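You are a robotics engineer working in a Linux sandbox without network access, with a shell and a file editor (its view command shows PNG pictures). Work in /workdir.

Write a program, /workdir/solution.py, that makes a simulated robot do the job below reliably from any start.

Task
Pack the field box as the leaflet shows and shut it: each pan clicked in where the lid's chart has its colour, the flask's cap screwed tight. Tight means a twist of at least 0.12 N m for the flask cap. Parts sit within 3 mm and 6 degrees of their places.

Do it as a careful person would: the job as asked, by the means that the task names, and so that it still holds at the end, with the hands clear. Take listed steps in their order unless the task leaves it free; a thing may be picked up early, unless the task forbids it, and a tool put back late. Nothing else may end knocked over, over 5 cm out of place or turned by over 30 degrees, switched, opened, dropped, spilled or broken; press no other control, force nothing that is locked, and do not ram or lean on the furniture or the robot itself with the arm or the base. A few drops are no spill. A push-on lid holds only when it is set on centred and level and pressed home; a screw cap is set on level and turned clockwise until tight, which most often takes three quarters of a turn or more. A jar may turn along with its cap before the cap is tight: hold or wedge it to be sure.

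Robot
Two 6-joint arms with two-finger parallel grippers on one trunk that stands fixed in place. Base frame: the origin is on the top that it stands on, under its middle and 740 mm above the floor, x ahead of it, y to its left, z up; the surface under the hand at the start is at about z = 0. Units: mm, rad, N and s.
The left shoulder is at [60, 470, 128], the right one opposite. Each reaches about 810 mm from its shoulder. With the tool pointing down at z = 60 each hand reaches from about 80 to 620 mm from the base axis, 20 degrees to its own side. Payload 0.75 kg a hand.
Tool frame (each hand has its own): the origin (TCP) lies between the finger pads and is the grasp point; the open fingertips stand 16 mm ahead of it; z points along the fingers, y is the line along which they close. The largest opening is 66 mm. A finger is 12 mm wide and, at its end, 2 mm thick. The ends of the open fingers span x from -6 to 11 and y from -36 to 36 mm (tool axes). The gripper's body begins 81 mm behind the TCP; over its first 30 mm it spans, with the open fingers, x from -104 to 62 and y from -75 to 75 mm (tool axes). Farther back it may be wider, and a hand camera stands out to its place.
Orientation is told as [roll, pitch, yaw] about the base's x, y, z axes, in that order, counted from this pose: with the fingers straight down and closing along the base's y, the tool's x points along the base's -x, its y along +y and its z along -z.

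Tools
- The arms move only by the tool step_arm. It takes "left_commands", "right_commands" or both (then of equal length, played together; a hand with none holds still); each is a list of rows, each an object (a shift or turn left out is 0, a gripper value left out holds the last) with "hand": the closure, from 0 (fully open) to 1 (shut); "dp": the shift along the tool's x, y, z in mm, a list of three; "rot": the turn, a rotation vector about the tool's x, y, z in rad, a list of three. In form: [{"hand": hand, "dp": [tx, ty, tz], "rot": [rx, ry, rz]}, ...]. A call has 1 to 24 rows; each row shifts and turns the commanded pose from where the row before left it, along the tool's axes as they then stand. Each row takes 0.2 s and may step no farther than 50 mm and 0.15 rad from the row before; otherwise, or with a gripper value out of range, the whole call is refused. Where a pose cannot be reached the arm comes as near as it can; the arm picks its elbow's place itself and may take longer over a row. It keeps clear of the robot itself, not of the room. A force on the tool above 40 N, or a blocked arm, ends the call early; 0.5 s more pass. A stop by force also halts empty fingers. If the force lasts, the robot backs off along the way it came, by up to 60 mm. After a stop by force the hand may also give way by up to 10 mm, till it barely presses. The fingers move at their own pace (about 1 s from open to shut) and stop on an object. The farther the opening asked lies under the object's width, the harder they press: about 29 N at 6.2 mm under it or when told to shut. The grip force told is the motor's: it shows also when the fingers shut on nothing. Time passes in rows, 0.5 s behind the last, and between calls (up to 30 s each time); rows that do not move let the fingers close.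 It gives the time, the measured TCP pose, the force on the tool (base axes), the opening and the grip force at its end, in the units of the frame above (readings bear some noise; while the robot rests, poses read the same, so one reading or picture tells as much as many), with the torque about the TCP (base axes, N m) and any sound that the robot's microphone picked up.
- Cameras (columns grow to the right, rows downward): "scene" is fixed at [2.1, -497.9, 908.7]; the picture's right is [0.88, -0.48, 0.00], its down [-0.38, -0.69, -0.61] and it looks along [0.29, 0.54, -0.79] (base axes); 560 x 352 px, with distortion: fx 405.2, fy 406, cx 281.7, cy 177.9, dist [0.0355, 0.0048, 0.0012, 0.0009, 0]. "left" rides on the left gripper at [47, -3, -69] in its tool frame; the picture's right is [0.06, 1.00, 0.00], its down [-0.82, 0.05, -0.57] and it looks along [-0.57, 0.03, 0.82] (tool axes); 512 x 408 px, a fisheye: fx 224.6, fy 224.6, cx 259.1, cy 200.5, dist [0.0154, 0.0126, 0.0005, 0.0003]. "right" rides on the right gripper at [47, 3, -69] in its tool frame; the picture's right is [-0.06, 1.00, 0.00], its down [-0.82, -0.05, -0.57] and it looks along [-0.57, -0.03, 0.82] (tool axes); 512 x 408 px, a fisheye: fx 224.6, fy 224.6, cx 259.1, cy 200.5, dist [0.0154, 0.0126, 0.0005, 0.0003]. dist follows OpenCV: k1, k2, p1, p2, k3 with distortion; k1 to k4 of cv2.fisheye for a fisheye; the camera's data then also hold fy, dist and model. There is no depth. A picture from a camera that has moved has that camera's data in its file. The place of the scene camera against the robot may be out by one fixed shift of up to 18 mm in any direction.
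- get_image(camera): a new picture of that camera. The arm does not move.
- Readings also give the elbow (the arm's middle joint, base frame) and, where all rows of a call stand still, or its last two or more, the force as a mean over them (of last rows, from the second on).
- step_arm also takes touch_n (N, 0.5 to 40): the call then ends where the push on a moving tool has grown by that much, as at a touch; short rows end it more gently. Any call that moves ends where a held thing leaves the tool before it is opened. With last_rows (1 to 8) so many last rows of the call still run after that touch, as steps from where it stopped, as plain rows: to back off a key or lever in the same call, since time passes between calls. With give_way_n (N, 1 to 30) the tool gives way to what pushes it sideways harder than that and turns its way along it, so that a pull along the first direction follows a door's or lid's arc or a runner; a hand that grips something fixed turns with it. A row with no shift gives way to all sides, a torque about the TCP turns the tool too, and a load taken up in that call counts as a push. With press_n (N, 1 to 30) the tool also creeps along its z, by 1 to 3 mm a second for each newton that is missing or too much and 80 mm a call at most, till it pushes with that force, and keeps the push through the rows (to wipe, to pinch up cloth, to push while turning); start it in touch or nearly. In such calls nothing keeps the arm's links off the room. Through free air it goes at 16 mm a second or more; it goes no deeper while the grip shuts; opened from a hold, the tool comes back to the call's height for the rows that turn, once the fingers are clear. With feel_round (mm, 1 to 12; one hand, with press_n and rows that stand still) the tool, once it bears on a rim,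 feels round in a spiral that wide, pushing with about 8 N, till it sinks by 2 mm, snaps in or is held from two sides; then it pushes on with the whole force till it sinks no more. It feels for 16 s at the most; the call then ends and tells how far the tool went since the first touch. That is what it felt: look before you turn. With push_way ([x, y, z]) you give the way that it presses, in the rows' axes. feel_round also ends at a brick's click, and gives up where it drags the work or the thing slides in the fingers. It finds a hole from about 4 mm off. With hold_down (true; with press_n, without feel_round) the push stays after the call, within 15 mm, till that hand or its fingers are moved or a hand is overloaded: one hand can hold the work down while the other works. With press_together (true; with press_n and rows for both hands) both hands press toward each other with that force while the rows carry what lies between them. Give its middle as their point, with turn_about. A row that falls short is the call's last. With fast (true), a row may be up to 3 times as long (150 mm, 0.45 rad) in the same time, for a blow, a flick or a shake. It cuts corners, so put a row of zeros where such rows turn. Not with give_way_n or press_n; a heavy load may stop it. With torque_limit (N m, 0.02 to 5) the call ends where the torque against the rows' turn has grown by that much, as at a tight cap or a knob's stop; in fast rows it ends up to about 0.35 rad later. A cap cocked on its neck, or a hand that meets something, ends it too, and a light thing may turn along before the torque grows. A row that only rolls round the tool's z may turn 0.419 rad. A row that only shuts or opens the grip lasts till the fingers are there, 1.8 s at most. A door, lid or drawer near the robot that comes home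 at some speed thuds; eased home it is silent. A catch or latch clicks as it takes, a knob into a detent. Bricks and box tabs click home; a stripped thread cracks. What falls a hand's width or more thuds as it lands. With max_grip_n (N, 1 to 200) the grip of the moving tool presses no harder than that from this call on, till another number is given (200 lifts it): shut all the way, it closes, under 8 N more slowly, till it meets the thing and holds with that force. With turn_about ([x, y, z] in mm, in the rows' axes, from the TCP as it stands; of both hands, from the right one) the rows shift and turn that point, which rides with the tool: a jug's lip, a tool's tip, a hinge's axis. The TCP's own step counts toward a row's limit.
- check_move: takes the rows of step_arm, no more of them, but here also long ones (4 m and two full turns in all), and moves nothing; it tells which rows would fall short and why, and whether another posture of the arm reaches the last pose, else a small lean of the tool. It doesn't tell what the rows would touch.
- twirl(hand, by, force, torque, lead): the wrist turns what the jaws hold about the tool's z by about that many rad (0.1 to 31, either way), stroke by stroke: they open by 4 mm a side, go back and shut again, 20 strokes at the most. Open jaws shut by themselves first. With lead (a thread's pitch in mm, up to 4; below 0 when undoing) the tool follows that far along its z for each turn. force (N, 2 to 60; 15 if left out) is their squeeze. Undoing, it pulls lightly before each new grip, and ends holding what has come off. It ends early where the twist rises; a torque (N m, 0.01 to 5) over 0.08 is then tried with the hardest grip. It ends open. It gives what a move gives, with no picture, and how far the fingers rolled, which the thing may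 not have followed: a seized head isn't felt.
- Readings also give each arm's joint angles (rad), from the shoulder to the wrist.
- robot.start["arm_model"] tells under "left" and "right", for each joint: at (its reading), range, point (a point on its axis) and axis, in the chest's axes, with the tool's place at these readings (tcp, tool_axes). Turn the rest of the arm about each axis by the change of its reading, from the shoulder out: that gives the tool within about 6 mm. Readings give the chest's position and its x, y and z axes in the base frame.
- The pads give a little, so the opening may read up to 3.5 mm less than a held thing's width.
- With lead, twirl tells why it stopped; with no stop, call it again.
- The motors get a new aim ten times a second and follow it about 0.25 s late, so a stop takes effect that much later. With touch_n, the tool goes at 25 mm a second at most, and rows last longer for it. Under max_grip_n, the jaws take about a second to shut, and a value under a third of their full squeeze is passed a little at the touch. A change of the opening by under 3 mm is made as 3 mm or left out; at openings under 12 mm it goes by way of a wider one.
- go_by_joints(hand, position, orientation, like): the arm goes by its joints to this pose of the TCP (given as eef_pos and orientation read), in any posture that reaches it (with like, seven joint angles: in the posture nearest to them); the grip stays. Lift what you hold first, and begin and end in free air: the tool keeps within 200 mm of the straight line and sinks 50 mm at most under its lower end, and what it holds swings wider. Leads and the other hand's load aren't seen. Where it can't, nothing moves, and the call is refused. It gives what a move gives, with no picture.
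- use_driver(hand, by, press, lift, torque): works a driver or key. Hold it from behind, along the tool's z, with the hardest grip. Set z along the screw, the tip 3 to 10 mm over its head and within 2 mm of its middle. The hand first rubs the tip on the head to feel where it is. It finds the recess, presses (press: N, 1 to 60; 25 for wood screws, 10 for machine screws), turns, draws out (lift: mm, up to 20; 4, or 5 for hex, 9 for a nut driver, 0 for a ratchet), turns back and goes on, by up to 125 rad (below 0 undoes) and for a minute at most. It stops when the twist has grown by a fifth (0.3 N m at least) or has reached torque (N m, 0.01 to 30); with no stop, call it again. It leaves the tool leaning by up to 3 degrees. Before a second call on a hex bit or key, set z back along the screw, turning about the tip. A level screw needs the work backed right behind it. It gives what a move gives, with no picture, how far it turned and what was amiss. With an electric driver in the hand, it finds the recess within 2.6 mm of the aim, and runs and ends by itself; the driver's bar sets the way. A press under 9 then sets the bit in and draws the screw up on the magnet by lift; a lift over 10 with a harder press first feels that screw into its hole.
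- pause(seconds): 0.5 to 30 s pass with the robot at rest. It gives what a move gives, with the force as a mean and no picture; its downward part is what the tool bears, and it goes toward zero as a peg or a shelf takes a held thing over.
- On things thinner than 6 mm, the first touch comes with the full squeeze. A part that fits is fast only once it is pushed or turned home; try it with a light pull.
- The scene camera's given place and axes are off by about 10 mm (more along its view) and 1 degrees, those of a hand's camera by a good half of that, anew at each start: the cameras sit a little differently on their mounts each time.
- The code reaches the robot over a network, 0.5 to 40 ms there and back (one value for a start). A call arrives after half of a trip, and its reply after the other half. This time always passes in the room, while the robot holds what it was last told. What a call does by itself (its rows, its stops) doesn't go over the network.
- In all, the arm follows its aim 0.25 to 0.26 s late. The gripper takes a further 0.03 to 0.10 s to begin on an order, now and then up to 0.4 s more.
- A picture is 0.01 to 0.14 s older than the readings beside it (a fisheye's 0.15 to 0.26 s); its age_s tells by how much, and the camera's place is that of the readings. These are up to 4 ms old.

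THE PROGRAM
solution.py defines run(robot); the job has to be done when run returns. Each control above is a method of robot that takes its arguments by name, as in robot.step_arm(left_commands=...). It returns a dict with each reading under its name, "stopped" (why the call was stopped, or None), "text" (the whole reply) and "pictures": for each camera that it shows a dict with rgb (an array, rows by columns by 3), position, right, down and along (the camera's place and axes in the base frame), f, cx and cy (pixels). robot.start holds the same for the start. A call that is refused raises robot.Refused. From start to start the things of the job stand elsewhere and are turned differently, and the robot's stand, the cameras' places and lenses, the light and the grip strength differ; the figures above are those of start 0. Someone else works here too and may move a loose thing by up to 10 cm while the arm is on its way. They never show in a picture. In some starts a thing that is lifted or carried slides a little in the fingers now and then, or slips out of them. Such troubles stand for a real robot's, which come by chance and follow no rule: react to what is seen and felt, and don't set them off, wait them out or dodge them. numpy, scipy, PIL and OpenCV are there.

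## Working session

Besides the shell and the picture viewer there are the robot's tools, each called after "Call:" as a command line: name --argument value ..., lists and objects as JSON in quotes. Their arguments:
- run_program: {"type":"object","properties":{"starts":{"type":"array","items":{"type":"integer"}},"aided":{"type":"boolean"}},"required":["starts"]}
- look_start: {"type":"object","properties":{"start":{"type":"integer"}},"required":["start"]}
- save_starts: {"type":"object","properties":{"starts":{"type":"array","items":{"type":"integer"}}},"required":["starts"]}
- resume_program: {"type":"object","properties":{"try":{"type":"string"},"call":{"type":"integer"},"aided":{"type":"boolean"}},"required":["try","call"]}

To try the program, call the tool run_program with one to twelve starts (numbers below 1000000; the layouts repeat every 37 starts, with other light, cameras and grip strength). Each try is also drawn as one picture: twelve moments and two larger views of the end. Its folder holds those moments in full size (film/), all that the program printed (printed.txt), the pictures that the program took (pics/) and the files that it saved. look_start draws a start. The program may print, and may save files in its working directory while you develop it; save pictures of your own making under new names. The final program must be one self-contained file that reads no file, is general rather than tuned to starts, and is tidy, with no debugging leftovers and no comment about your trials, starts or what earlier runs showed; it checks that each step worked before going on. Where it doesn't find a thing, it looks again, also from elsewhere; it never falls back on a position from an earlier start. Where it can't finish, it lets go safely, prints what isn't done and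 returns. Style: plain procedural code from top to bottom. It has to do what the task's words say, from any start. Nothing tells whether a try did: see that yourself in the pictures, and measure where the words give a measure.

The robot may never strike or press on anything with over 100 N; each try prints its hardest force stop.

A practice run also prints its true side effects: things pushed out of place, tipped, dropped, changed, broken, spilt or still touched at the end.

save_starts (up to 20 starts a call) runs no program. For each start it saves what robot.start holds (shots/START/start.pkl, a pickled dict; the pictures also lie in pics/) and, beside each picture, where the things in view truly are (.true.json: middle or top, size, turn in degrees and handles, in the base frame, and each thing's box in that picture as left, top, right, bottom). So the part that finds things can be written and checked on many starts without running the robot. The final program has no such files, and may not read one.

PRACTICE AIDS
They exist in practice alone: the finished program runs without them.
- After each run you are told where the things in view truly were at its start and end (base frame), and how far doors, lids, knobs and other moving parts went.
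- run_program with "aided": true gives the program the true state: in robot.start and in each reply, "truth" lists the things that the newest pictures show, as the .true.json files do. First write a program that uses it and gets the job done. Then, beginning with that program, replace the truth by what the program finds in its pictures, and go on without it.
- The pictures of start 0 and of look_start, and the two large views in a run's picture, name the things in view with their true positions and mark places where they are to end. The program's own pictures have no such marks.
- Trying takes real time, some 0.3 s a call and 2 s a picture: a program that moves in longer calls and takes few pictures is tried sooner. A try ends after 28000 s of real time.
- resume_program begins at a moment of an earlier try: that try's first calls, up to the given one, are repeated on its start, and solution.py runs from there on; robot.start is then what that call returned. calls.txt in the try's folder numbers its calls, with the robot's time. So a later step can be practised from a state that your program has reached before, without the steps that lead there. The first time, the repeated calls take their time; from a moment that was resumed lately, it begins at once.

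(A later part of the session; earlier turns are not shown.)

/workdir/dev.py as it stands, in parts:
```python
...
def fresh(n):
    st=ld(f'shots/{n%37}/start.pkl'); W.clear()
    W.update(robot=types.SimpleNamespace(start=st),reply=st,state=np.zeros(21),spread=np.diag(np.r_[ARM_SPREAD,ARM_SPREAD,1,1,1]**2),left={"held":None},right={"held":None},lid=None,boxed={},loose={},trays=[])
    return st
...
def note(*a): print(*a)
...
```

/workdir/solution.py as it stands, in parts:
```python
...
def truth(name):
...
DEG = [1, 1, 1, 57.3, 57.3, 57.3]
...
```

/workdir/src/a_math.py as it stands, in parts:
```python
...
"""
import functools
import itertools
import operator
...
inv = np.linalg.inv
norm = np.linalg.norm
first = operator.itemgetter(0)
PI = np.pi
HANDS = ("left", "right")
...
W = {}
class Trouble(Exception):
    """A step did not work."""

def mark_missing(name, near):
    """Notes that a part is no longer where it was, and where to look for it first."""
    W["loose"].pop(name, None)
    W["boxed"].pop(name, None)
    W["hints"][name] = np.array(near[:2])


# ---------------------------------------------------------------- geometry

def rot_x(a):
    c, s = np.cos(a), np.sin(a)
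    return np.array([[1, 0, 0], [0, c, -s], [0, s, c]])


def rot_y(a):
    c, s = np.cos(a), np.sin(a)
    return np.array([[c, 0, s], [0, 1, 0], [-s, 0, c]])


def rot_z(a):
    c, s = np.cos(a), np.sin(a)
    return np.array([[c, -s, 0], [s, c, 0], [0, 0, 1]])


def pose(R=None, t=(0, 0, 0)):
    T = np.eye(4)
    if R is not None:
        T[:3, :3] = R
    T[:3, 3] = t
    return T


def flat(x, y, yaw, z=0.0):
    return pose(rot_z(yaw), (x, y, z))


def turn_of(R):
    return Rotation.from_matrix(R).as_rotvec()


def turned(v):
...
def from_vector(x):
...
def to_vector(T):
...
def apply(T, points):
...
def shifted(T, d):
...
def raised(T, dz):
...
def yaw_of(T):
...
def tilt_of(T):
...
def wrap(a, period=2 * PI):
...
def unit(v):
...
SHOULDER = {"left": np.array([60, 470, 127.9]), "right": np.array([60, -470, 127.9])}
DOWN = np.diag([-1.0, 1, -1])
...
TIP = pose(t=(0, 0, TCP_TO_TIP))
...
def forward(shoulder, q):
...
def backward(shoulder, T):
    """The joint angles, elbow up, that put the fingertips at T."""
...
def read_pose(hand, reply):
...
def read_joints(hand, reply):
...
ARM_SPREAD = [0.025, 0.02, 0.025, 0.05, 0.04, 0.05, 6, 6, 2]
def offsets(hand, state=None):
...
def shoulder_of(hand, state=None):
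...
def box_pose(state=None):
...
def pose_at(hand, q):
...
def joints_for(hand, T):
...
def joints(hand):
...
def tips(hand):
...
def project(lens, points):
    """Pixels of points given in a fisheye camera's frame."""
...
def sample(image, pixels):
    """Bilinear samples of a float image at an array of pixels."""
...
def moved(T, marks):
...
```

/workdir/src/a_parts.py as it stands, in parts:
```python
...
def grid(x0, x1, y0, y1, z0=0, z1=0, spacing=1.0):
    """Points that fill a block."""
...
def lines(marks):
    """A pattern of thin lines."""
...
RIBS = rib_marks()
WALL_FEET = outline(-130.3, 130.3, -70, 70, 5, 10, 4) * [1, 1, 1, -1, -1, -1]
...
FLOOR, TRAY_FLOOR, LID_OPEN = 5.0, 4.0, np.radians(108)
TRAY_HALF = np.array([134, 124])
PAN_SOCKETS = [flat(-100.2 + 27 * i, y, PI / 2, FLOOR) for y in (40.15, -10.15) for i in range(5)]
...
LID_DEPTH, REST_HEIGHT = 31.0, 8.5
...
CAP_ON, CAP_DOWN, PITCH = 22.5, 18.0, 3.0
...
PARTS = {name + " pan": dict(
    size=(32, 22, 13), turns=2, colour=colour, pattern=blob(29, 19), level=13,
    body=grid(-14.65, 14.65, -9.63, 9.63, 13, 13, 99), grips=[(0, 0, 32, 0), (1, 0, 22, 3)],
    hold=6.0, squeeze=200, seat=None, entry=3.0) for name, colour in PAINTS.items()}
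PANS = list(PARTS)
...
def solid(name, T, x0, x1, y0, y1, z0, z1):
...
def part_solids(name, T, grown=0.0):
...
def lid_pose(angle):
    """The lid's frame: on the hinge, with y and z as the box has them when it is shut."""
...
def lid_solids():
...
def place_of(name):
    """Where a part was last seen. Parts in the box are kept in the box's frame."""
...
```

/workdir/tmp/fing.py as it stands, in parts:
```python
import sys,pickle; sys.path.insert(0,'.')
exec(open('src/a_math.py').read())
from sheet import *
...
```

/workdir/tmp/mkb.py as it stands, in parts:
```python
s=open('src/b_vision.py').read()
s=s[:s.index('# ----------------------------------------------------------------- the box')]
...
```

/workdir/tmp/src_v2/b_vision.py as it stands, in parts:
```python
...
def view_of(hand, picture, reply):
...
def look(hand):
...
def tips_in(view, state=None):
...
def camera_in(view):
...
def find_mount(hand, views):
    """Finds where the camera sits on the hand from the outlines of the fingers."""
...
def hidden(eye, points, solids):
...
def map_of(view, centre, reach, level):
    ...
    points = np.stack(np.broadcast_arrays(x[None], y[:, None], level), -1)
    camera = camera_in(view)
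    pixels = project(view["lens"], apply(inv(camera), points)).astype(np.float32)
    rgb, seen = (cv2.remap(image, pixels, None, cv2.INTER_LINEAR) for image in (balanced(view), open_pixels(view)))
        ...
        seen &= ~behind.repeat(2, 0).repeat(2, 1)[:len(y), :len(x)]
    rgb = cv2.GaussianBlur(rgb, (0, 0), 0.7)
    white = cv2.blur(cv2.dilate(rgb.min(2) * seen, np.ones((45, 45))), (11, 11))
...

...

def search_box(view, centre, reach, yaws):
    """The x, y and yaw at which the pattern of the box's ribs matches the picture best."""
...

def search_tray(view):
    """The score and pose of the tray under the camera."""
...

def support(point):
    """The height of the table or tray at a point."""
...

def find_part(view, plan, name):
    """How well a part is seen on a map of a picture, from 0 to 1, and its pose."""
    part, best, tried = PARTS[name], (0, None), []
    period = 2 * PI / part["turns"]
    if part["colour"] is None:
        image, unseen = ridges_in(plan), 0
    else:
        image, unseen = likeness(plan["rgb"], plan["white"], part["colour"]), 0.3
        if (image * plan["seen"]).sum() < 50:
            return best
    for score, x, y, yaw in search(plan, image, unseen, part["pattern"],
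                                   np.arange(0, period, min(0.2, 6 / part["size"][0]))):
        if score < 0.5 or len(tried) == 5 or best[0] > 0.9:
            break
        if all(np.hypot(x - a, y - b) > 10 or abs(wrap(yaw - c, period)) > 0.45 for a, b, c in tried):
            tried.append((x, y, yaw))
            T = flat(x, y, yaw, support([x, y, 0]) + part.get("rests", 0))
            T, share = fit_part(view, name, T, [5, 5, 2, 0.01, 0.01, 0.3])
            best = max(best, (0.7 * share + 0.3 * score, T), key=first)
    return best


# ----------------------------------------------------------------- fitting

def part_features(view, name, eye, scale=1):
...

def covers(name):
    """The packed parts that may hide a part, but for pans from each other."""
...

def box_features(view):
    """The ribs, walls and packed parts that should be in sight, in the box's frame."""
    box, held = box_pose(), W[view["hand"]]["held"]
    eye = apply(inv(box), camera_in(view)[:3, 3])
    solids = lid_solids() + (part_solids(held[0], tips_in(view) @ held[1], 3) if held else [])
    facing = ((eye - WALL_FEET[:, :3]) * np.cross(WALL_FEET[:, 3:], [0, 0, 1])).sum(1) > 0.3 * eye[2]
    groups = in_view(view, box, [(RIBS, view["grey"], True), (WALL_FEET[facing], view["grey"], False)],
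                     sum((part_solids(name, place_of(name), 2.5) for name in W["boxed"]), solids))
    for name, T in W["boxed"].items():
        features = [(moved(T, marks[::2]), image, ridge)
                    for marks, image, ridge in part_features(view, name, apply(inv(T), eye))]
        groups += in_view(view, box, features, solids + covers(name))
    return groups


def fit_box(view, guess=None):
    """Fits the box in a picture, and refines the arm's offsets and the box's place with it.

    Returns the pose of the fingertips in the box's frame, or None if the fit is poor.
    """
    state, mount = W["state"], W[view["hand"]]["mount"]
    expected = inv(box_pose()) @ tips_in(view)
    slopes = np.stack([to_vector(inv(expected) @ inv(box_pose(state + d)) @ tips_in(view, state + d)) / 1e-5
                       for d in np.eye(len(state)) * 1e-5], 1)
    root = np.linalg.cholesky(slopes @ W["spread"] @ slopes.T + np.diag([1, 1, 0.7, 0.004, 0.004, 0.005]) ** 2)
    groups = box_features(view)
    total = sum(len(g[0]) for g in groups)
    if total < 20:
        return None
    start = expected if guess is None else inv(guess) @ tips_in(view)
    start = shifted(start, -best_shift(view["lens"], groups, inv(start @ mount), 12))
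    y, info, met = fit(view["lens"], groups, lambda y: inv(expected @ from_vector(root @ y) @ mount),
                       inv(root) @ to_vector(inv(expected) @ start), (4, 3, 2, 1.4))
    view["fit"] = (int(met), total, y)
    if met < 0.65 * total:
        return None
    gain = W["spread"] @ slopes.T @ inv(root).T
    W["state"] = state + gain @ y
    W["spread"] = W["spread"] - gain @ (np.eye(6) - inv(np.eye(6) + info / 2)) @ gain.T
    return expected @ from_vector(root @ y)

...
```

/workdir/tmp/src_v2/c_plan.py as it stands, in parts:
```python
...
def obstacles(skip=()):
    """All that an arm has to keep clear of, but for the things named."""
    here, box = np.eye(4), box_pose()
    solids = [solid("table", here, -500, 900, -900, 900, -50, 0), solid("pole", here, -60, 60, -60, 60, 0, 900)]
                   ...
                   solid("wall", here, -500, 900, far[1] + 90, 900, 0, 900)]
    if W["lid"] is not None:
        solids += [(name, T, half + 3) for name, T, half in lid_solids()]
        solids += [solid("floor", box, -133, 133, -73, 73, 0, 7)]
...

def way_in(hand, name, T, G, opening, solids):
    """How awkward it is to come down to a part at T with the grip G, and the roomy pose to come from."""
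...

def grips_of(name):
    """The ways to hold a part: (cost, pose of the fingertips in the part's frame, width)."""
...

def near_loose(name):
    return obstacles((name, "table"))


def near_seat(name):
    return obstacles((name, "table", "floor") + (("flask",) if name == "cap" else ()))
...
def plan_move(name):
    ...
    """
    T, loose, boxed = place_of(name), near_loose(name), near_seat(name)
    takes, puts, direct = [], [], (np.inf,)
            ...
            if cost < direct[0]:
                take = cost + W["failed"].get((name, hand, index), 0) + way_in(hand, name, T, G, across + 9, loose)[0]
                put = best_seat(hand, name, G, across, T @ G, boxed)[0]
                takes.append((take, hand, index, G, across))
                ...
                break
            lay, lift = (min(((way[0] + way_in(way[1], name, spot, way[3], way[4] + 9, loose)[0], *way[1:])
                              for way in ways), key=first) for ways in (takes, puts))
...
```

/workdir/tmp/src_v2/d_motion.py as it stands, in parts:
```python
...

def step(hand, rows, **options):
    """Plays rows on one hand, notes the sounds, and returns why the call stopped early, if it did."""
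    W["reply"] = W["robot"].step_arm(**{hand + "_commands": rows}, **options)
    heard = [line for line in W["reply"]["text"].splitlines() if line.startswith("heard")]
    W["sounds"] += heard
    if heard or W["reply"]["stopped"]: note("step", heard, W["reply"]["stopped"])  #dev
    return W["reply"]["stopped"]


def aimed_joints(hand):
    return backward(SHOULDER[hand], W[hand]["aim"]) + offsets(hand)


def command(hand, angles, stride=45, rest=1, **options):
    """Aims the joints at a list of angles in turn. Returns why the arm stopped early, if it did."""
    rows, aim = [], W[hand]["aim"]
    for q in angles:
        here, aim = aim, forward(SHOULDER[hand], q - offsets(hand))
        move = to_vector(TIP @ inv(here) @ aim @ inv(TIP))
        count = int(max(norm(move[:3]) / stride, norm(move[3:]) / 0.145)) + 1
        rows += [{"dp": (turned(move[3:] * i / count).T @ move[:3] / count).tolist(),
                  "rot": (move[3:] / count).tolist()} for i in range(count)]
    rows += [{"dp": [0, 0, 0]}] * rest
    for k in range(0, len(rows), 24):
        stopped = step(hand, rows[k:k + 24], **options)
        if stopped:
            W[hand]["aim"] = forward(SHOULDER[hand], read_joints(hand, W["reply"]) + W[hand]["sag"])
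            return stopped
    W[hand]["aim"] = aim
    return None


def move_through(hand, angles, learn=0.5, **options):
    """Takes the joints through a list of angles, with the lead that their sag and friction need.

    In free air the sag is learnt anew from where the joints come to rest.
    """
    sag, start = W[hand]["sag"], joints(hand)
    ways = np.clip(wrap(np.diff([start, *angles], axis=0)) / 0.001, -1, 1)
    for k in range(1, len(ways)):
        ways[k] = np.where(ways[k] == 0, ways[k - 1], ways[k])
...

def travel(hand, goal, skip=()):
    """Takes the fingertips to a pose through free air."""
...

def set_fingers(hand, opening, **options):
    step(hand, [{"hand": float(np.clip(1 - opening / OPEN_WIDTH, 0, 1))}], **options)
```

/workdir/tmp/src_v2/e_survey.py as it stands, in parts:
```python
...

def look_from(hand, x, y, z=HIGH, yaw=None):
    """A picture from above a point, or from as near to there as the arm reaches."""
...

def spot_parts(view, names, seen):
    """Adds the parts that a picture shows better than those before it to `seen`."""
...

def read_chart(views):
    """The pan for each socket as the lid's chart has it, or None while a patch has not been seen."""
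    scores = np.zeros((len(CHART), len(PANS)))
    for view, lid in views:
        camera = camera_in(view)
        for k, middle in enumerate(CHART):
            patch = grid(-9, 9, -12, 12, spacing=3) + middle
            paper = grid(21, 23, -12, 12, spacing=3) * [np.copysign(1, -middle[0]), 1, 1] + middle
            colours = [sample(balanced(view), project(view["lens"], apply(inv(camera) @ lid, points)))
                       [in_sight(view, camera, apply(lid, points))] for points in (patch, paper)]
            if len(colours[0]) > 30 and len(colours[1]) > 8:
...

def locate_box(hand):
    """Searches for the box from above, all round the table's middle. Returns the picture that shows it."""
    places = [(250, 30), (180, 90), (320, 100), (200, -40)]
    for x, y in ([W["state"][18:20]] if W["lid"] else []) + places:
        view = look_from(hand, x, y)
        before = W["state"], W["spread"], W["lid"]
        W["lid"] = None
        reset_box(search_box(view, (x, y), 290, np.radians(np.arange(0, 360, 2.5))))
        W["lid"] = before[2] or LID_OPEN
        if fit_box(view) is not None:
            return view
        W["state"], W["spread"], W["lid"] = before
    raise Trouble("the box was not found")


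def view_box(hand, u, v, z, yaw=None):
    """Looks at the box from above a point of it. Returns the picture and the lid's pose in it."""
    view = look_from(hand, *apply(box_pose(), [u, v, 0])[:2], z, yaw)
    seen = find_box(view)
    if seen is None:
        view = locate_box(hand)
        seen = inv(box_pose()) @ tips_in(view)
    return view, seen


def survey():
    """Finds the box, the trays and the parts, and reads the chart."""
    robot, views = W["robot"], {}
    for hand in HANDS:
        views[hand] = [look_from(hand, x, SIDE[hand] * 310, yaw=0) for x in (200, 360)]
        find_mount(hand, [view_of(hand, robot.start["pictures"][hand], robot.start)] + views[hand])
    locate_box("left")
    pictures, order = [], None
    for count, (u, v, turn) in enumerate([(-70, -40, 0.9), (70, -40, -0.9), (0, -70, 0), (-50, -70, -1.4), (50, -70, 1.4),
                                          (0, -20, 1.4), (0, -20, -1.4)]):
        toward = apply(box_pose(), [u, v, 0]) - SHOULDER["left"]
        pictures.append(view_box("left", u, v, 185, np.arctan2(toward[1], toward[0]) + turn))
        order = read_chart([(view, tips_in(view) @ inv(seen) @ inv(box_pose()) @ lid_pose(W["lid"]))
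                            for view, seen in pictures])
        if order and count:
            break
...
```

View /workdir/tmp/o.png

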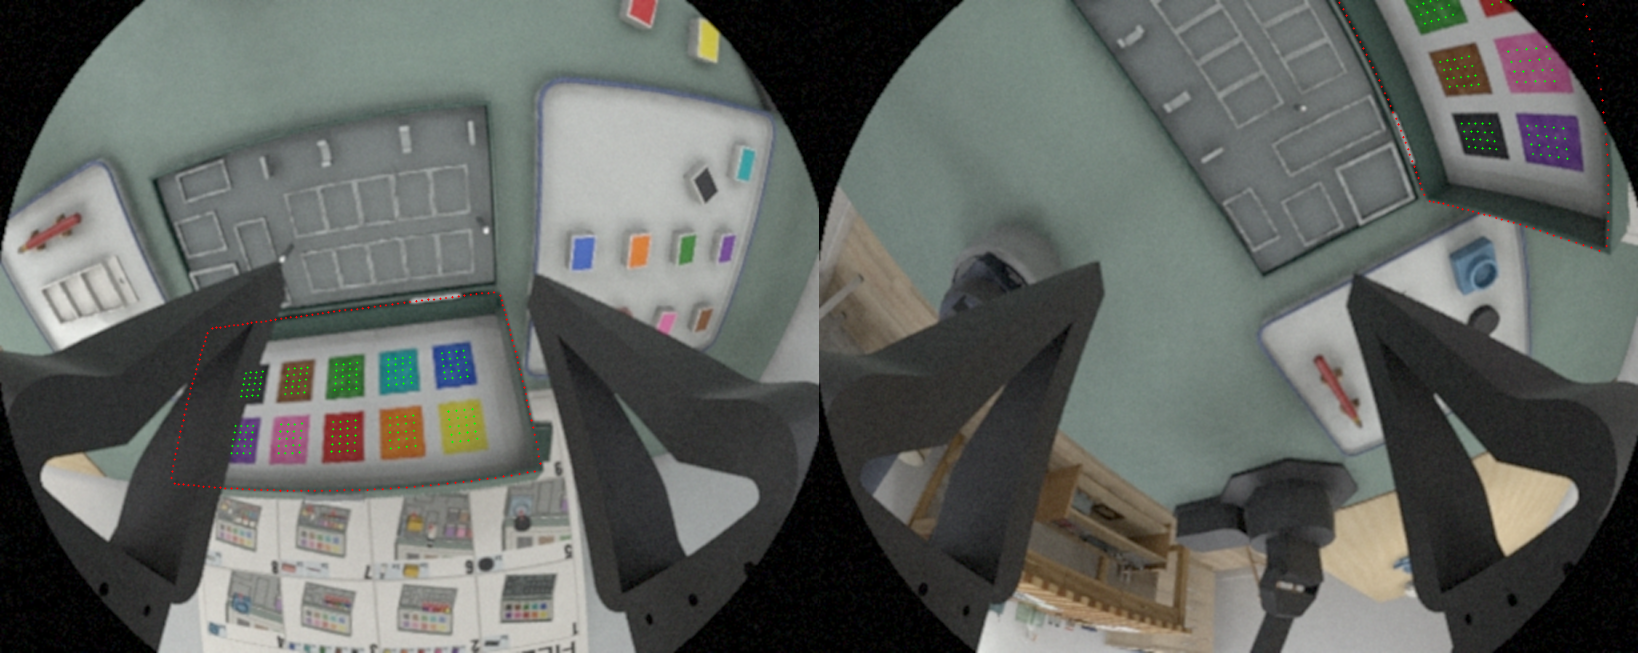

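```bash
cd /workdir && python3 - <<'E'
def sub(f,a,b):
    s=open(f).read(); assert s.count(a)==1,(f,a,s.count(a)); open(f,'w').write(s.replace(a,b))
def cut(f,a,b,new):
    s=open(f).read(); i=s.index(a); j=s.index(b,i) if b else len(s); open(f,'w').write(s[:i]+new+s[j:])
f='src/a_math.py'
cut(f,'\n\ndef mark_missing','\n\n# ------','')
f='src/a_parts.py'
s=open(f).read()+'''

def mark_missing(name, near):
    """Notes that a part is no longer where it was, and where to look for it first."""
    W["loose"].pop(name, None)
    W["boxed"].pop(name, None)
    W["hints"][name] = np.array(near[:2])


def same_way_round(name, T, like):
    """Of the poses in which a part looks the same, the one turned most like another."""
    turns = PARTS[name]["turns"]
    return min((T @ flat(0, 0, 2 * PI * k / turns) for k in range(turns)),
               key=lambda X: abs(wrap(yaw_of(X) - yaw_of(like))))


def levelled(T):
    return flat(*T[:2, 3], yaw_of(T), T[2, 3])


def furniture():
    """The table and what stands round the work."""
    here, (x, y) = np.eye(4), TRAY_HALF
    solids = [solid("table", here, -500, 900, -900, 900, -50, 0), solid("pole", here, -60, 60, -60, 60, 0, 900)]
    for base in (flat(*shoulder_of(hand)[:2], k * PI / 4) for hand in HANDS for k in range(4)):
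        solids += [solid("base", base, -102, 102, -42, 42, 0, 20), solid("base", base, -74, 74, -31, 31, 0, 190)]
    for T in W["trays"]:
        solids += [solid("tray", T, *block, 0, 12) for block in (
            (-x, x, -y, 7 - y), (-x, x, y - 7, y), (-x, 7 - x, -y, y), (x - 7, x, -y, y))]
    if W["trays"]:
        far = np.vstack([apply(T, grid(-x, x, -y, y, spacing=999)) for T in W["trays"]]).max(0)
        solids += [solid("leaflet", pose(rot_y(0.45), (far[0] + 8, 0, 0)), 0, 300, -260, 330, -50, 320),
                   solid("wall", here, -500, 900, far[1] + 90, 900, 0, 900)]
    if W["rests"] is not None:
        solids += [solid("rests", W["rests"], k - 5, k + 5, -13, 13, -REST_HEIGHT, 5) for k in (-30, 30)]
    return solids


def support(point):
    """The height of the table, tray or box at a point."""
    if W["lid"] is not None and (abs(apply(inv(box_pose()), point)[:2]) < [130, 70]).all():
        return FLOOR
    return TRAY_FLOOR * any((abs(apply(inv(T), point)[:2]) < TRAY_HALF).all() for T in W["trays"])
'''
open(f,'w').write(s)

f='src/b_vision.py'
cut(f,'''    if W["lid"] is not None:
        lid = solid''','''    rgb = cv2.GaussianBlur(rgb, (0, 0), 0.7)''','''    solids = [s for s in furniture() if s[0] in ("leaflet", "base")]
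    if W["lid"] is not None:
        solids.append(solid("lid", lid_pose(W["lid"]), -136, 136, -151, 3, -3, LID_DEPTH + 3))
    coarse = points[::4, ::4]
    behind = hidden(camera[:3, 3], coarse.reshape(-1, 3), solids).reshape(coarse.shape[:2])
    seen &= ~behind.repeat(4, 0).repeat(4, 1)[:len(y), :len(x)]
''')
cut(f,'def support(point):','# ------------------------------------------------','''def find_part(view, plan, name):
    """How well a part is seen on a map of a picture, from 0 to 1, and its pose."""
    part, best, tried = PARTS[name], (0, None), []
    period = 2 * PI / part["turns"]
    for x, y in W["wrong"].get(name, []):
        plan = dict(plan, seen=plan["seen"] & (np.hypot(plan["x"] - x, plan["y"][:, None] - y) > 20))
    if part["colour"] is None:
        image, unseen = ridges_in(plan), 0
    else:
        image, unseen = likeness(plan["rgb"], plan["white"], part["colour"]), 0.3
        if (image * plan["seen"]).sum() < 50:
            return best
    for score, x, y, yaw in search(plan, image, unseen, part["pattern"],
                                   np.arange(0, period, min(0.2, 6 / part["size"][0]))):
        if score < 0.5 or len(tried) == 5 or best[0] > 0.9:
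            break
        if all(np.hypot(x - a, y - b) > 10 or abs(wrap(yaw - c, period)) > 0.45 for a, b, c in tried):
            tried.append((x, y, yaw))
            T, share = fit_lying(view, name, flat(x, y, yaw, support([x, y, 0])))
            best = max(best, (0.7 * share + 0.3 * score, T), key=first)
    return best


''')
sub(f,'''def covers(name):''','''def fit_lying(view, name, T):
    """Fits a part that lies near the pose T. One that has fallen may lie on top of something, or aslant."""
    if name == "brush" and (W["rests"] is None or norm((T - W["rests"])[:2, 3]) < 20):
        T = raised(T, REST_HEIGHT)
    found, share = fit_part(view, name, T, [5, 5, 2, 0.01, 0.01, 0.3])
    if name in W["fallen"]:
        other, more = fit_part(view, name, T, [6, 6, 10, 0.2, 0.2, 0.3])
        if more > share + 0.1 and other[2, 3] > T[2, 3] - 3:
            return other, more
    return levelled(found), share


def covers(name):''')
cut(f,'def box_features(view):',None,'''def box_features(view):
    """The ribs, walls and packed parts that should be in plain sight, in the box's frame."""
    box, held = box_pose(), W[view["hand"]]["held"]
    eye = apply(inv(box), camera_in(view)[:3, 3])
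    solids = lid_solids() + (part_solids(held[0], tips_in(view) @ held[1], 3) if held else [])
    facing = ((eye - WALL_FEET[:, :3]) * np.cross(WALL_FEET[:, 3:], [0, 0, 1])).sum(1) > 0.3 * eye[2]
    ribs, walls = (marks[norm(marks[:, :2] - eye[:2], axis=1) < 2 * eye[2]] for marks in (RIBS, WALL_FEET[facing]))
    groups = in_view(view, box, [(ribs, view["grey"], True), (walls, view["grey"], False)],
                     sum((part_solids(name, place_of(name), 2.5) for name in W["boxed"]), solids))
    for name, T in W["boxed"].items():
        if norm(T[:2, 3] - eye[:2]) < 2 * eye[2]:
            features = [(moved(T, marks[::2]), image, ridge)
                        for marks, image, ridge in part_features(view, name, apply(inv(T), eye))]
            groups += in_view(view, box, features, solids + covers(name))
    return groups


def fit_box(view, place=None):
    """Fits the box in a picture, where it was last seen or at a new x, y and yaw.

    Returns the share of its marks that were met, the pose of the fingertips in its frame, and
    W["state"] and W["spread"] as this fit would refine them.
    """
    state, spread, mount = W["state"], W["spread"].copy(), W[view["hand"]]["mount"]
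    spread[18:, 18:] += np.diag([0.4, 0.4, 0.002] if place is None else [20, 20, 0.1]) ** 2
    if place is not None:
        state = np.r_[state[:18], place]
    known, W["state"] = W["state"], state
    groups = box_features(view)
    W["state"] = known
    total = sum(len(g[0]) for g in groups)
    if total < 20:
        return 0, None, state, spread
    expected = inv(box_pose(state)) @ tips_in(view)
    slopes = np.stack([to_vector(inv(expected) @ inv(box_pose(state + d)) @ tips_in(view, state + d)) / 1e-5
                       for d in np.eye(len(state)) * 1e-5], 1)
    root = np.linalg.cholesky(slopes @ spread @ slopes.T + np.diag([1, 1, 0.7, 0.004, 0.004, 0.005]) ** 2)
    start = shifted(expected, -best_shift(view["lens"], groups, inv(expected @ mount), 12))
    y, info, met = fit(view["lens"], groups, lambda y: inv(expected @ from_vector(root @ y) @ mount),
                       inv(root) @ to_vector(inv(expected) @ start), (4, 3, 2, 1.4))
    note("  box", int(met), total, y, place)  #dev
    gain = spread @ slopes.T @ inv(root).T
    return (met / max(total, 30 if place is None else 70), expected @ from_vector(root @ y), state + gain @ y,
            spread - gain @ (np.eye(6) - inv(np.eye(6) + info / 2)) @ gain.T)


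def box_guesses(view, centre, yaws):
    """Places at which a picture may show the box: by the pattern of its ribs, then by its packed parts."""
    lid, W["lid"] = W["lid"], None
    floor, tops = map_of(view, centre, 290, 7), map_of(view, centre, 290, 18)
    W["lid"] = lid
    yield search(floor, ridges_in(floor), 0, lines(RIBS), yaws)[0][1:]
    for name in W["boxed"]:
        quality, T = find_part(view, tops, name)
        if quality > 0.7 and name != "cap":
            box = same_way_round(name, T, place_of(name)) @ inv(W["boxed"][name])
            yield search(map_of(view, box[:3, 3], 1, 7), None, 0, None, [])


def find_box(view, centre=None, yaws=None):
    """Finds the box in a picture, and refines the arm's offsets and the box's place with it.

    Returns the box's pose as this arm sees it, or None.
    """
    best = (0,)
    if centre is None:
        best, centre, yaws = fit_box(view), W["state"][18:20], W["state"][20] + np.radians(np.arange(-40, 41, 2))
    if best[0] < 0.8:
        for place in box_guesses(view, centre, yaws):
            other = fit_box(view, place)
            best = other if other[0] > best[0] + 0.07 else best
            if best[0] >= 0.8:
                break
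    if best[0] < 0.65:
        return None
    W["state"], W["spread"] = best[2:]
    return tips_in(view) @ inv(best[1])
''')
sub(f,'''            yield search(map_of(view, box[:3, 3], 1, 7), None, 0, None, [])
''','''            yield np.r_[box[:2, 3], yaw_of(box)]
''')
cut(f,'def search_box(view','def search_tray','')

f='src/c_plan.py'
cut(f,'''    here, box = np.eye(4), box_pose()''','''    if W["lid"] is not None:''','''    solids, box = furniture(), box_pose()
''')
cut(f,'def way_in(','def grips_of','''def way_out(hand, start, points, solids, room=6):
    """How awkward it is to get from a tight pose to a roomy one, and that pose."""
    best = (np.inf, None)
    for shift in EXITS:
        way = [shifted(start, share * shift) for share in (0.3, 0.65, 1)]
        if within_reach(hand, way[-1]):
            rooms = clearances(hand, [joints_for(hand, P) for P in way], points, solids)
            lack = max(0, *([min(room, 6), 10, 18] - rooms))
            if rooms.min() > min(0, room):
                best = min(best, (lack ** 2 / 30 + norm(shift[:2]) / 200, way[-1]), key=first)
            if lack == 0:
                break
    return best


def way_in(hand, name, T, G, opening, solids):
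    """How awkward it is to come down to a part at T with the grip G, and the roomy pose to come from."""
    poses = [raised(T @ G, share * rise_of(name)) for share in (0.05, 0.5, 1)]
    if not all(within_reach(hand, P) for P in poses):
        return np.inf, None
    points = hand_points(opening)
    room = clearances(hand, [joints_for(hand, P) for P in poses], points, solids).min()
    if room < 0.5:
        return np.inf, None
    cost, gate = way_out(hand, poses[-1], np.vstack([points, apply(inv(G), part_points(name))]), solids, room)
    return cost + max(0, 6 - room) ** 2 / 8 + (max(0, stretch(hand, poses[0]) - 560) / 22) ** 2, gate


''')
sub(f,'''    return obstacles((name, "table"))


def near_seat''','''    return obstacles((name, "table", "floor") + {"brush": ("rests",), "cap": ("flask",) * ("flask" in W["boxed"])}.get(name, ()))


def near_seat''')
sub(f,'''    return obstacles((name, "table", "floor") + {"brush": ("rests",), "cap": ("flask",) * ("flask" in W["boxed"])}.get(name, ()))


def near_seat(name):
    return obstacles((name, "table", "floor") + (("flask",) if name == "cap" else ()))
''','''    """The obstacles to taking or putting a part: all but itself and what it lies on."""
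    under = {"brush": ["rests"], "cap": ["flask"] if "flask" in W["boxed"] else []}
    return obstacles([name, "table", "floor"] + under.get(name, []))
''')
s=open(f).read().replace('def near_loose(name)','def round_part(name)')
s=s.replace('T, loose, boxed = place_of(name), near_loose(name), near_seat(name)','T, solids = place_of(name), round_part(name)').replace('across + 9, loose)','across + 9, solids)').replace('T @ G, boxed)','T @ G, solids)').replace('way[4] + 9, loose)','way[4] + 9, solids)')
open(f,'w').write(s)

f='src/d_motion.py'
cut(f,'def step(hand','def move_through','''def step(hand, rows, **options):
    """Plays rows on one hand, notes the sounds, and returns why the call stopped early, if it did."""
    try:
        W["reply"] = W["robot"].step_arm(**{hand + "_commands": rows}, **options)
    except W["robot"].Refused as refusal:
        raise Trouble("a move of the %s arm was refused: %s" % (hand, refusal))
    heard = [line for line in W["reply"]["text"].splitlines() if line.startswith("heard")]
    W["sounds"] += heard
    if heard or W["reply"]["stopped"]: note("step", heard, W["reply"]["stopped"])  #dev
    if W["reply"]["stopped"]:
        W[hand]["aim"] = forward(SHOULDER[hand], read_joints(hand, W["reply"]) + W[hand]["sag"])
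    return W["reply"]["stopped"]


def check_hold(hand):
    held = W[hand]["held"]
    if held and ("left the tool" in (W["reply"]["stopped"] or "") or opening_of(hand) < W[hand]["across"] / 2):
        W[hand]["held"] = None
        W["fallen"].add(held[0])
        mark_missing(held[0], tips(hand)[:3, 3])
        raise Trouble("the %s slipped out of the fingers" % held[0])


def aimed_joints(hand):
    return backward(SHOULDER[hand], W[hand]["aim"]) + offsets(hand)


def command(hand, angles, stride=45, rest=1, **options):
    """Aims the joints at a list of angles in turn. Returns why the arm stopped early, if it did."""
    moves, aim = [], W[hand]["aim"]
    for q in angles:
        here, aim = aim, forward(SHOULDER[hand], q - offsets(hand))
        move = to_vector(TIP @ inv(here) @ aim @ inv(TIP))
        count = int(max(norm(move[:3]) / stride, norm(move[3:]) / 0.145)) + 1
        moves += [np.r_[turned(move[3:] * i / count).T @ move[:3], move[3:]] / count for i in range(count)]
    moves += [np.zeros(6)] * rest
    for batch in (moves[k:k + 24] for k in range(0, len(moves), 24)):
        stopped = step(hand, [{"dp": move[:3].tolist(), "rot": move[3:].tolist()} for move in batch], **options)
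        if not stopped:
            W[hand]["aim"] = functools.reduce(np.matmul, map(from_vector, batch), W[hand]["aim"] @ inv(TIP)) @ TIP
        check_hold(hand)
        if stopped:
            return stopped
    return None


''')
cut(f,'def travel(hand','def set_fingers','''def back_off(hand, rise, solids):
    """Goes straight up, and then to where there is room."""
    above, points = raised(tips(hand), rise), carried_points(hand)
    gate = way_out(hand, above, points, solids, clearances(hand, [joints(hand)], points, solids)[0] - 1)[1]
    move_to(hand, above, rest=int(gate is None), learn=0)
    if gate is not None:
        move_to(hand, gate)


def travel(hand, goal, short=0):
    """Takes the fingertips to a pose through free air, or stops so far short of it."""
    path = find_path(hand, joints(hand), joints_for(hand, goal), carried_points(hand), obstacles())
    while path and norm((pose_at(hand, path[-1]) - goal)[:3, 3]) < short:
        path.pop()
    stopped = move_through(hand, path, learn=0.9) if path else None
    if stopped:
        raise Trouble("the %s arm was stopped on its way: %s" % (hand, stopped))


''')

f='src/e_survey.py'
sub(f,'''def read_chart(views):''','''def search_for(name):
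    """Looks for a part from above: first where it was last known to be, then all over the table."""
    hint, seen = W["hints"].get(name), {}
    places = [np.array([x, y]) for y in (330, -330, 150, -130, 20, 480, -480) for x in (190, 370)]
    if hint is not None:
        places = [hint] + sorted(places, key=lambda place: norm(place - hint))
    for place, turn in itertools.product(places, (0.9, -0.9)):
        hand = min(HANDS, key=lambda hand: norm(place - SHOULDER[hand][:2]))
        spot_parts(look_from(hand, *place, HIGH, turn), [name], seen)
        if seen[name][0] > 0.75:
            break
    note("search", name, seen[name][0], None if seen[name][1] is None else to_vector(seen[name][1]) * DEG, truth(name))  #dev
    if seen[name][1] is None:
        W["wrong"].pop(name, None)
        raise Trouble("the %s was not found" % name)
    W["loose"][name] = seen[name][1]


def read_chart(views):''')
cut(f,'def look_from(','def spot_parts','''def look_from(hand, x, y, z=HIGH, turn=0.0):
    """A picture from above a point, or from as near to there as the arm reaches, with the wrist turned."""
    call_on(hand)
    toward = np.array([x, y]) - SHOULDER[hand][:2]
    x, y = SHOULDER[hand][:2] + unit(toward) * np.clip(norm(toward), 230, np.sqrt(585 ** 2 - (z + 88) ** 2))
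    travel(hand, down_at(x, y, z, np.arctan2(toward[1], toward[0]) + turn))
    return look(hand)


''')
cut(f,'def locate_box(hand):',None,'''def locate_box(hand):
    """Searches for the box from above, all round the table's middle. Returns the picture and its pose."""
    places = [(250, 30), (180, 90), (320, 100), (200, -40)]
    for x, y in [W["state"][18:20]] * (W["lid"] is not None) + places:
        view = look_from(hand, x, y)
        lid, W["lid"] = W["lid"], LID_OPEN
        box = find_box(view, (x, y), np.radians(np.arange(0, 360, 2.5)))
        if box is not None:
            return view, box
        W["lid"] = lid
    raise Trouble("the box was not found")


def view_box(hand, u, v, turn=0.0):
    """Looks at the box from above a point of it. Returns the picture and the box's pose in it."""
    view = look_from(hand, *apply(box_pose(), [u, v, 0])[:2], 185, turn)
    box = find_box(view)
    return locate_box(hand) if box is None else (view, box)


def survey():
    """Finds the box, the trays and the parts. Returns the pans in the order of the lid's chart."""
    robot, views = W["robot"], {}
    for hand in HANDS:
        views[hand] = [look_from(hand, x, SIDE[hand] * 310, turn=SIDE[hand] * turn) for x, turn in ((200, 0.85), (360, 0.5))]
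        find_mount(hand, [view_of(hand, robot.start["pictures"][hand], robot.start)] + views[hand])
    locate_box("left")
    pictures = []
    for u, v, turn in ((-70, -40, 0.9), (70, -40, -0.9), (0, -70, 0), (-50, -70, -1.4), (50, -70, 1.4),
                       (0, -20, 1.4), (0, -20, -1.4), (0, -40, 2.5), (0, -40, -2.5)):
        view, box = view_box("left", u, v, turn)
        pictures.append((view, inv(camera_in(view)) @ box @ inv(box_pose()) @ lid_pose(W["lid"])))
        order = read_chart(pictures)
        if order and len(pictures) > 1:
            break
    else:
        raise Trouble("the lid's chart could not be read")
    W["seats"].update(zip(order, PAN_SOCKETS))
    for u in (70, -70):
        view_box("right", u, -30)
    W["trays"] = [T for score, T in (max(map(search_tray, views[hand]), key=first) for hand in HANDS) if score > 0.1]
    seen = {}
    for view in views["left"] + views["right"]:
        spot_parts(view, PARTS, seen)
    W["loose"] = {name: T for name, (_, T) in seen.items() if T is not None}
    note("survey", W["state"], {k: (round(float(q), 2), None if T is None else T[:3, 3]) for k, (q, T) in seen.items()})  #dev
    for name in PARTS:
        if name not in W["loose"]:
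            with contextlib.suppress(Trouble):
                search_for(name)
    W["rests"] = W["loose"].get("brush")
    return order
''')
sub(f,'''        camera = camera_in(view)
        for k, middle''','''        for k, middle''')
sub(f,'''            colours = [sample(balanced(view), project(view["lens"], apply(inv(camera) @ lid, points)))
                       [in_sight(view, camera, apply(lid, points))] for points in (patch, paper)]''','''            colours = [sample(balanced(view), project(view["lens"], apply(lid, points)))
                       [in_sight(view, np.eye(4), apply(lid, points))] for points in (patch, paper)]''')
sub(f,'''    """The pan for each socket as the lid's chart has it, or None while a patch has not been seen."""''','''    """The pan for each socket as the lid's chart has it, or None while a patch has not been seen.

    Each picture comes with the lid's pose in its camera's frame.
    """''')
sub('src/a_math.py','import functools\n','import contextlib\nimport functools\n')
E
cat > src/f_handle.py <<'E'


# ------------------------------------------------------- taking and putting

def look_for(hand, name):
    """Looks for a part from close above where it should be, and notes its pose. Returns whether it is in sight."""
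    T, part, view = place_of(name), PARTS[name], look(hand)
    for reach, least in ((35, 0.6), (130, 0.75)):
        plan = map_of(view, T[:3, 3], reach + part["size"][0] / 2, T[2, 3] + part["level"])
        quality, found = find_part(view, plan, name)
        note("seen", name, quality, None if found is None else (found[:3, 3] - T[:3, 3], tilt_of(found) * 57.3), truth(name))  #dev
        if quality > least:
            W["loose"][name] = same_way_round(name, found, T)
            return True
    W["wrong"].setdefault(name, []).append(T[:2, 3])
    mark_missing(name, T[:3, 3])
    return False


def grasp(hand, name, G, across):
    """Takes a part and lifts it clear. Returns False if it has to be planned for anew."""
    call_on(hand)
    set_fingers(hand, across + 12, max_grip_n=PARTS[name]["squeeze"])
    travel(hand, way_in(hand, name, place_of(name), G, across + 9, round_part(name))[1])
    if not look_for(hand, name):
        return False
    T = place_of(name)
    gate = way_in(hand, name, T, G, across + 9, round_part(name))[1]
    if gate is None or norm((gate - tips(hand))[:3, 3]) > 45:
        return False
    settle(hand, raised(T @ G, rise_of(name)), 1.5)
    settle(hand, T @ G, 1.5, tries=2)
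    if norm((tips(hand) - T @ G)[:3, 3]) > 4.5:
        raise Trouble("the fingers did not get round the %s" % name)
    set_fingers(hand, 0)
    note("closed", opening_of(hand), W["reply"][hand + "_gripper_force"])  #dev
    if not across - (12 if name == "sponge" else 5) < opening_of(hand) < across + 3:
        set_fingers(hand, across + 12)
        mark_missing(name, T[:3, 3])
        raise Trouble("the fingers did not close on the %s as they should" % name)
    H = inv(G)
    H[2, 3] = (inv(tips(hand)) @ T)[2, 3]
    W[hand].update(held=(name, H), across=across)
    del W["loose"][name]
    back_off(hand, rise_of(name), round_part(name))
    return True


def see_held(hand, view):
    """Measures how the held part sits in the fingers, where it may have slid."""
    name, H = W[hand]["held"]
    T, share = fit_part(view, name, tips_in(view) @ H, [3, 0.8, 1.5, 0.02, 0.03, 0.03], (4, 2, 1), True)
    if share < 0.6:
        for shift in ((0, 0, 0), (-7, 0, 0), (7, 0, 0), (0, 0, 6)):
            other = fit_part(view, name, tips_in(view) @ shifted(H, shift), [6, 0.8, 5, 0.02, 0.25, 0.04], (6, 3, 1.5), True)
            T, share = other if other[1] > share + 0.1 else (T, share)
    note("held", share, to_vector(inv(H) @ inv(tips_in(view)) @ T) * DEG)  #dev
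    if share < 0.35:
        raise Trouble("the %s cannot be made out in the fingers" % name)
    W[hand]["held"] = (name, inv(tips_in(view)) @ T)


def let_go(hand):
    """Opens the fingers a little. Returns the pose of the part that they held."""
    H = W[hand]["held"][1]
    W[hand]["held"] = None
    set_fingers(hand, W[hand]["across"] + 5)
    return tips(hand) @ H


def lay_down(hand, spots):
    """Lays the held part down on the first of the spots that the hand gets to with ease."""
    name, H = W[hand]["held"]
    best = (np.inf,)
    for spot in spots:
        best = min(best, (*way_in(hand, name, spot, inv(H), W[hand]["across"] + 9, round_part(name)), spot), key=first)
        if best[0] < 1:
            break
    if best[0] == np.inf:
        raise Trouble("there is no room to lay the %s down" % name)
    travel(hand, best[1])
    with contextlib.suppress(Trouble):
        see_held(hand, look(hand))
    H = W[hand]["held"][1]
    settle(hand, raised(best[2] @ inv(H), 7), 3, H[:3, 3], 1)
    lower(hand, raised(best[2] @ inv(H), -2), H[:3, 3])
    relax(hand)
    T = let_go(hand)
    W["loose"][name] = flat(*T[:2, 3], yaw_of(T), best[2][2, 3])
    W["wrong"].pop(name, None)
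    back_off(hand, rise_of(name), round_part(name))


def box_shift(before):
    """How far any corner of the box has moved since it had this x, y and yaw."""
    change = W["state"][18:] - before
    return norm(change[:2]) + 150 * abs(wrap(change[2]))


def box_stayed(hand):
    """Looks whether the box is still where it was, if it is in sight, and finds it again if it is not."""
    view, before = look(hand), W["state"][18:]
    if sum(len(g[0]) for g in box_features(view)) >= 45 and find_box(view) is None:
        locate_box(hand)
    return box_shift(before) < 10


def sight(hand):
    """Looks at the held part and the box. Returns the box's pose as this arm sees it, or None."""
    view = look(hand)
    see_held(hand, view)
    return find_box(view)


def seat_for(hand):
    """The seat for the held part, and the pose to come down to it from."""
    (name, H), across = W[hand]["held"], W[hand]["across"]
    cost, seat = best_seat(hand, name, inv(H), across, tips(hand), round_part(name))
    if cost == np.inf:
        raise Trouble("the %s cannot be put in as it is held" % name)
    return seat, way_in(hand, name, box_pose() @ seat, inv(H), across + 5, round_part(name))[1]


def bring(hand):
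    """Carries the held part to just over its seat, with an eye on the box. Returns the seat."""
    for _ in range(4):
        travel(hand, seat_for(hand)[1], 125)
        if not box_stayed(hand):
            continue
        seat, gate = seat_for(hand)
        travel(hand, gate)
        before = W["state"][18:]
        box = sight(hand)
        if box is None:
            locate_box(hand)
        elif box_shift(before) < 10:
            name, H = W[hand]["held"]
            move_to(hand, raised(box @ seat @ inv(H), rise_of(name)))
            settle(hand, raised(box @ seat @ inv(H), PARTS[name]["entry"] + 4), 1.2, H[:3, 3], 3)
            return seat
    raise Trouble("the box was not where it was expected")


def aim_at(hand, seat):
    """From a new picture, the pose that puts the held part on a seat, and the part's foot in the hand."""
    before = W["state"][18:]
    box = sight(hand)
    if box is None or box_shift(before) > 15:
        raise Trouble("the box was lost from sight")
    name, H = W[hand]["held"]
    note("hover", to_vector(inv(box @ seat) @ tips(hand) @ H) * DEG, (inv(H))[:3, 3], truth(name))  #dev
    return box @ seat @ inv(H), H[:3, 3]


def snapped(since):
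    return any("snap" in sound or "click" in sound for sound in W["sounds"][since:])


def press_home(hand, point, most):
    """Pushes down harder and harder, until something snaps in or gives way. Returns whether it snapped."""
    since, start = len(W["sounds"]), tips(hand)
    for _ in range(10):
        lack = most - force_on(hand)[2]
        if lack < 1 or miss_of(tips(hand), start, point)[2] < -3.5:
            break
        stopped = bear(hand, [0, 0, -np.clip(lack, 4, 10)], point)
        note("  press", miss_of(tips(hand), start, point)[:3], force_on(hand))  #dev
        if stopped or snapped(since):
            break
    relax(hand)
    return snapped(since)


def set_down(hand, seat):
    """Lowers the held part into its seat; a pan is pressed as hard as the grip holds it."""
    name, since = W[hand]["held"][0], len(W["sounds"])
    entry = PARTS[name]["entry"]
    for _ in range(6):
        goal, point = aim_at(hand, seat)
        settle(hand, raised(goal, entry + 2), 0.7, point)
        lower(hand, raised(goal, 1.0 if name in PANS else 0), point)
        if name not in PANS:
            relax(hand)
        elif snapped(since) or press_home(hand, point, 27):
            return
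        goal, point = aim_at(hand, seat)
        miss = miss_of(tips(hand), goal, point)
        if norm(miss[:2]) < (1.6 if name in PANS else 2.2) and miss[2] < max(2.5, entry / 2) and abs(miss[5]) < 0.07:
            return
        move_to(hand, raised(tips(hand), entry + 4 - miss[2]), learn=0)
    raise Trouble("the %s does not go into its place" % name)


def push_pan(hand, name, held_at):
    """Presses a pan that stands in its socket home with the shut fingertips."""
    top = raised(held_at, PARTS[name]["size"][2] - PARTS[name]["hold"])
    set_fingers(hand, 0)
    settle(hand, raised(top, 4), 1.5, tries=2)
    lower(hand, raised(top, -4))
    press_home(hand, (4, 0, 0), 38)
    move_to(hand, raised(held_at, rise_of(name)), learn=0)
    set_fingers(hand, W[hand]["across"] + 5)


def sits(name, view, box):
    """Whether a picture shows a packed part in its place. If it does not, the part counts as loose again."""
    seat = same_way_round(name, W["seats"][name], W["boxed"][name])
    T, share = fit_part(view, name, box @ seat, [2, 2, 1, 0.02, 0.02, 0.1], (4, 2, 1))
    miss = to_vector(inv(box @ seat) @ T)
    note("after", name, share, miss * DEG, truth(name))  #dev
    if share > 0.4 and norm(miss[:2]) < 2.7 and abs(miss[5]) < np.radians(5):
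        W["boxed"][name] = seat if name in PANS else seat @ flat(*miss[:2], miss[5])
        return True
    del W["boxed"][name]
    W["loose"][name] = T
    W["fallen"].add(name)
    return False


def put_in(hand):
    """Sets the held part into its seat, lets go and backs off. Returns whether it sits there."""
    name, since = W[hand]["held"][0], len(W["sounds"])
    seat = bring(hand)
    set_down(hand, seat)
    held_at = tips(hand)
    let_go(hand)
    W["loose"][name] = box_pose() @ seat
    W["wrong"].pop(name, None)
    if name in PANS and not snapped(since):
        move_to(hand, raised(held_at, rise_of(name)), learn=0)
        push_pan(hand, name, held_at)
    back_off(hand, max(2, rise_of(name) + (held_at - tips(hand))[2, 3]), round_part(name))
    if name in PANS and not snapped(since):
        raise Trouble("the %s did not click in" % name)
    del W["loose"][name]
    W["boxed"][name] = seat
    view = look(hand)
    box = find_box(view)
    if box is None:
        view, box = view_box(hand, seat[0, 3], min(seat[1, 3], -20))
    if name in PANS: T, share = fit_part(view, name, box @ seat, [2, 2, 1, 0.02, 0.02, 0.1], (4, 2, 1)); note("after", name, share, to_vector(inv(box @ seat) @ T) * DEG, truth(name))  #dev
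    return name in PANS or sits(name, view, box)
E
cat > src/g_close.py <<'E'


# ---------------------------------------------------- the cap and the lid

TWIST = 0.18
TURN_STEP = np.radians(10)


def cap_grip(yaw, lean):
    """The pose of the fingertips in the cap's frame."""
    height = PARTS["cap"]["hold"] + 4 * abs(np.sin(lean))
    return pose(rot_z(yaw) @ DOWN @ rot_y(lean), (0, 0, height)) @ pose(t=(-PAD_MIDDLE, 0, 0))


def plan_strokes():
    """The hand, its lean and its yaws for the longest clockwise stroke on the cap that is clear of the lid."""
    cap, solids, best = place_of("cap"), round_part("cap"), (np.inf,)
    for lean, hand in itertools.product(np.radians([0, 10, -10, 20, -20, 30, -30]), HANDS):
        def free(yaw):
            P = cap @ cap_grip(yaw, lean)
            return within_reach(hand, raised(P, 15)) and clearances(hand, [joints_for(hand, P)], hand_points(45), solids)[0] > 2

        for is_free, yaws in itertools.groupby(np.arange(3 * PI, 0, -TURN_STEP), free):
            yaws = list(yaws)
            for yaws in ([yaws[k:k + 16] for k in (max(0, len(yaws) - 16) // 2,)] if is_free and len(yaws) > 3 else []):
                cost = 60 / len(yaws) + (lean / 0.25) ** 2
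                if cost < best[0]:
                    ways = [way_in(hand, "cap", cap, cap_grip(yaw, lean), 45, solids)[0] for yaw in (yaws[0], yaws[len(yaws) // 2])]
                    best = min(best, (cost + np.mean(ways), hand, lean, yaws), key=first)
    note("strokes", best[:3], np.degrees(best[3]) if best[0] < np.inf else None)  #dev
    if best[0] == np.inf:
        raise Trouble("no arm can turn the cap")
    return best[1:]


def see_cap(hand):
    """The cap's pose on the flask as this arm sees it, turned as it is noted."""
    view, before = look(hand), W["state"][18:]
    box = find_box(view)
    if box is None or box_shift(before) > 15:
        raise Trouble("the box was lost from sight")
    cap = box @ W["boxed"]["cap"]
    T, share = fit_part(view, "cap", cap, [1.5, 1.5, 0.7, 0.01, 0.01, 0.001], (3, 2, 1))
    note("cap", share, to_vector(inv(cap) @ T) * DEG, W["state"][18:], truth("flask"))  #dev
    if share < 0.4:
        raise Trouble("the cap cannot be made out on the flask")
    W["boxed"]["cap"] = shifted(W["boxed"]["cap"], (inv(box) @ T - W["boxed"]["cap"])[:3, 3] * [1, 1, 0])
    return box @ W["boxed"]["cap"]


def turn_cap(hand, lean, yaws, twists):
    """One clockwise stroke with a light push. Notes the twists felt, and returns whether the cap is tight."""
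    grip = cap_grip(yaws[0], lean)
    cap, yaw = tips(hand) @ inv(grip), yaws[0]
    cap = flat(*cap[:2, 3], yaw_of(cap), cap[2, 3])
    while yaw > yaws[-1] + 0.01:
        idle = np.clip(np.median(twists[:12]), 0, 0.15) if len(twists) > 5 else 0.05
        turn = TURN_STEP if not twists or twists[-1] < idle + 0.07 else TURN_STEP / 2
        yaw -= turn
        sunk = PITCH * (yaws[0] - yaw) / (2 * PI)
        if move_to(hand, raised(cap, -0.6 - sunk) @ cap_grip(yaw, lean), learn=0, rest=2):
            raise Trouble("the hand was stopped while it turned the cap")
        twists.append(W["reply"][hand + "_torque"][2])
        W["boxed"]["cap"][2, 3] = max(FLOOR + CAP_DOWN, W["boxed"]["cap"][2, 3] - PITCH * turn / (2 * PI))
        note("  turn", len(twists), np.degrees(yaw), twists[-1], force_on(hand), miss_of(tips(hand), cap @ cap_grip(yaw, lean), (4, 0, 0)) * DEG)  #dev
        if len(twists) > 1 and twists[-1] > idle + TWIST and twists[-2] > idle + TWIST / 3:
            return True
    return False


def screw_cap():
    """Screws the cap down, stroke by stroke, until the twist shows that it is tight."""
    hand, lean, yaws = plan_strokes()
    grip, twists = cap_grip(yaws[0], lean), []
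    call_on(hand)
    set_fingers(hand, 45, max_grip_n=200)
    gate = way_in(hand, "cap", place_of("cap"), grip, 45, round_part("cap"))[1]
    travel(hand, gate)
    settle(hand, raised(see_cap(hand) @ grip, rise_of("cap")), 1.5)
    while len(twists) < 130:
        cap = see_cap(hand)
        settle(hand, cap @ grip, 0.8, inv(grip)[:3, 3], 3)
        set_fingers(hand, 0)
        note("closed", opening_of(hand))  #dev
        if abs(opening_of(hand) - 35) > 3:
            raise Trouble("the fingers did not close on the cap as they should")
        tight = turn_cap(hand, lean, yaws, twists)
        relax(hand)
        set_fingers(hand, 45)
        if tight:
            W["boxed"]["cap"][2, 3] = FLOOR + CAP_DOWN
            back_off(hand, rise_of("cap"), round_part("cap"))
            see_cap(hand)  #dev
            return True
        move_through(hand, [joints_for(hand, cap @ cap_grip(yaw, lean)) for yaw in yaws[-2::-1]])
    raise Trouble("the cap does not get tight")


def on_lid(angle, u, yaw, lean, gap=2.0):
    """The pose of the shut fingertips on the outside of the lid, near its front edge."""
    point = apply(lid_pose(angle), [u, -130, LID_DEPTH + gap])
    return pose(rot_z(W["state"][20] + yaw) @ DOWN @ rot_y(lean), point) @ pose(t=(-4, 0, 0))


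def plan_push():
    """The hand and its place and turn on the lid with which it can follow the lid all the way round."""
    solids, best = obstacles(["lid", "table"]), (np.inf,)
    angles = np.radians([128, 108, 85, 60, 30, 0])
    for lean, u, hand, yaw in itertools.product(np.radians([0, 15, -15, 30, -30]), (0, 35, -35, 70, -70, 105, -105),
                                                HANDS, np.arange(8) * PI / 4):
        cost = (u / 50) ** 2 + (lean / 0.3) ** 2 + abs(np.sin(yaw))
        if cost < best[0]:
            poses = [on_lid(angle, u, yaw, lean) for angle in angles]
            if all(within_reach(hand, P) for P in poses + [raised(poses[0], 50)]):
                path = [joints_for(hand, P) for P in poses]
                room = min(*clearances(hand, path, hand_points(0), solids),
                           *clearances(hand, path[:1], hand_points(0), lid_solids()) + 8)
                cost += max(0, 25 - room) ** 2 / 60 + (max(0, stretch(hand, poses[0]) - 560) / 22) ** 2
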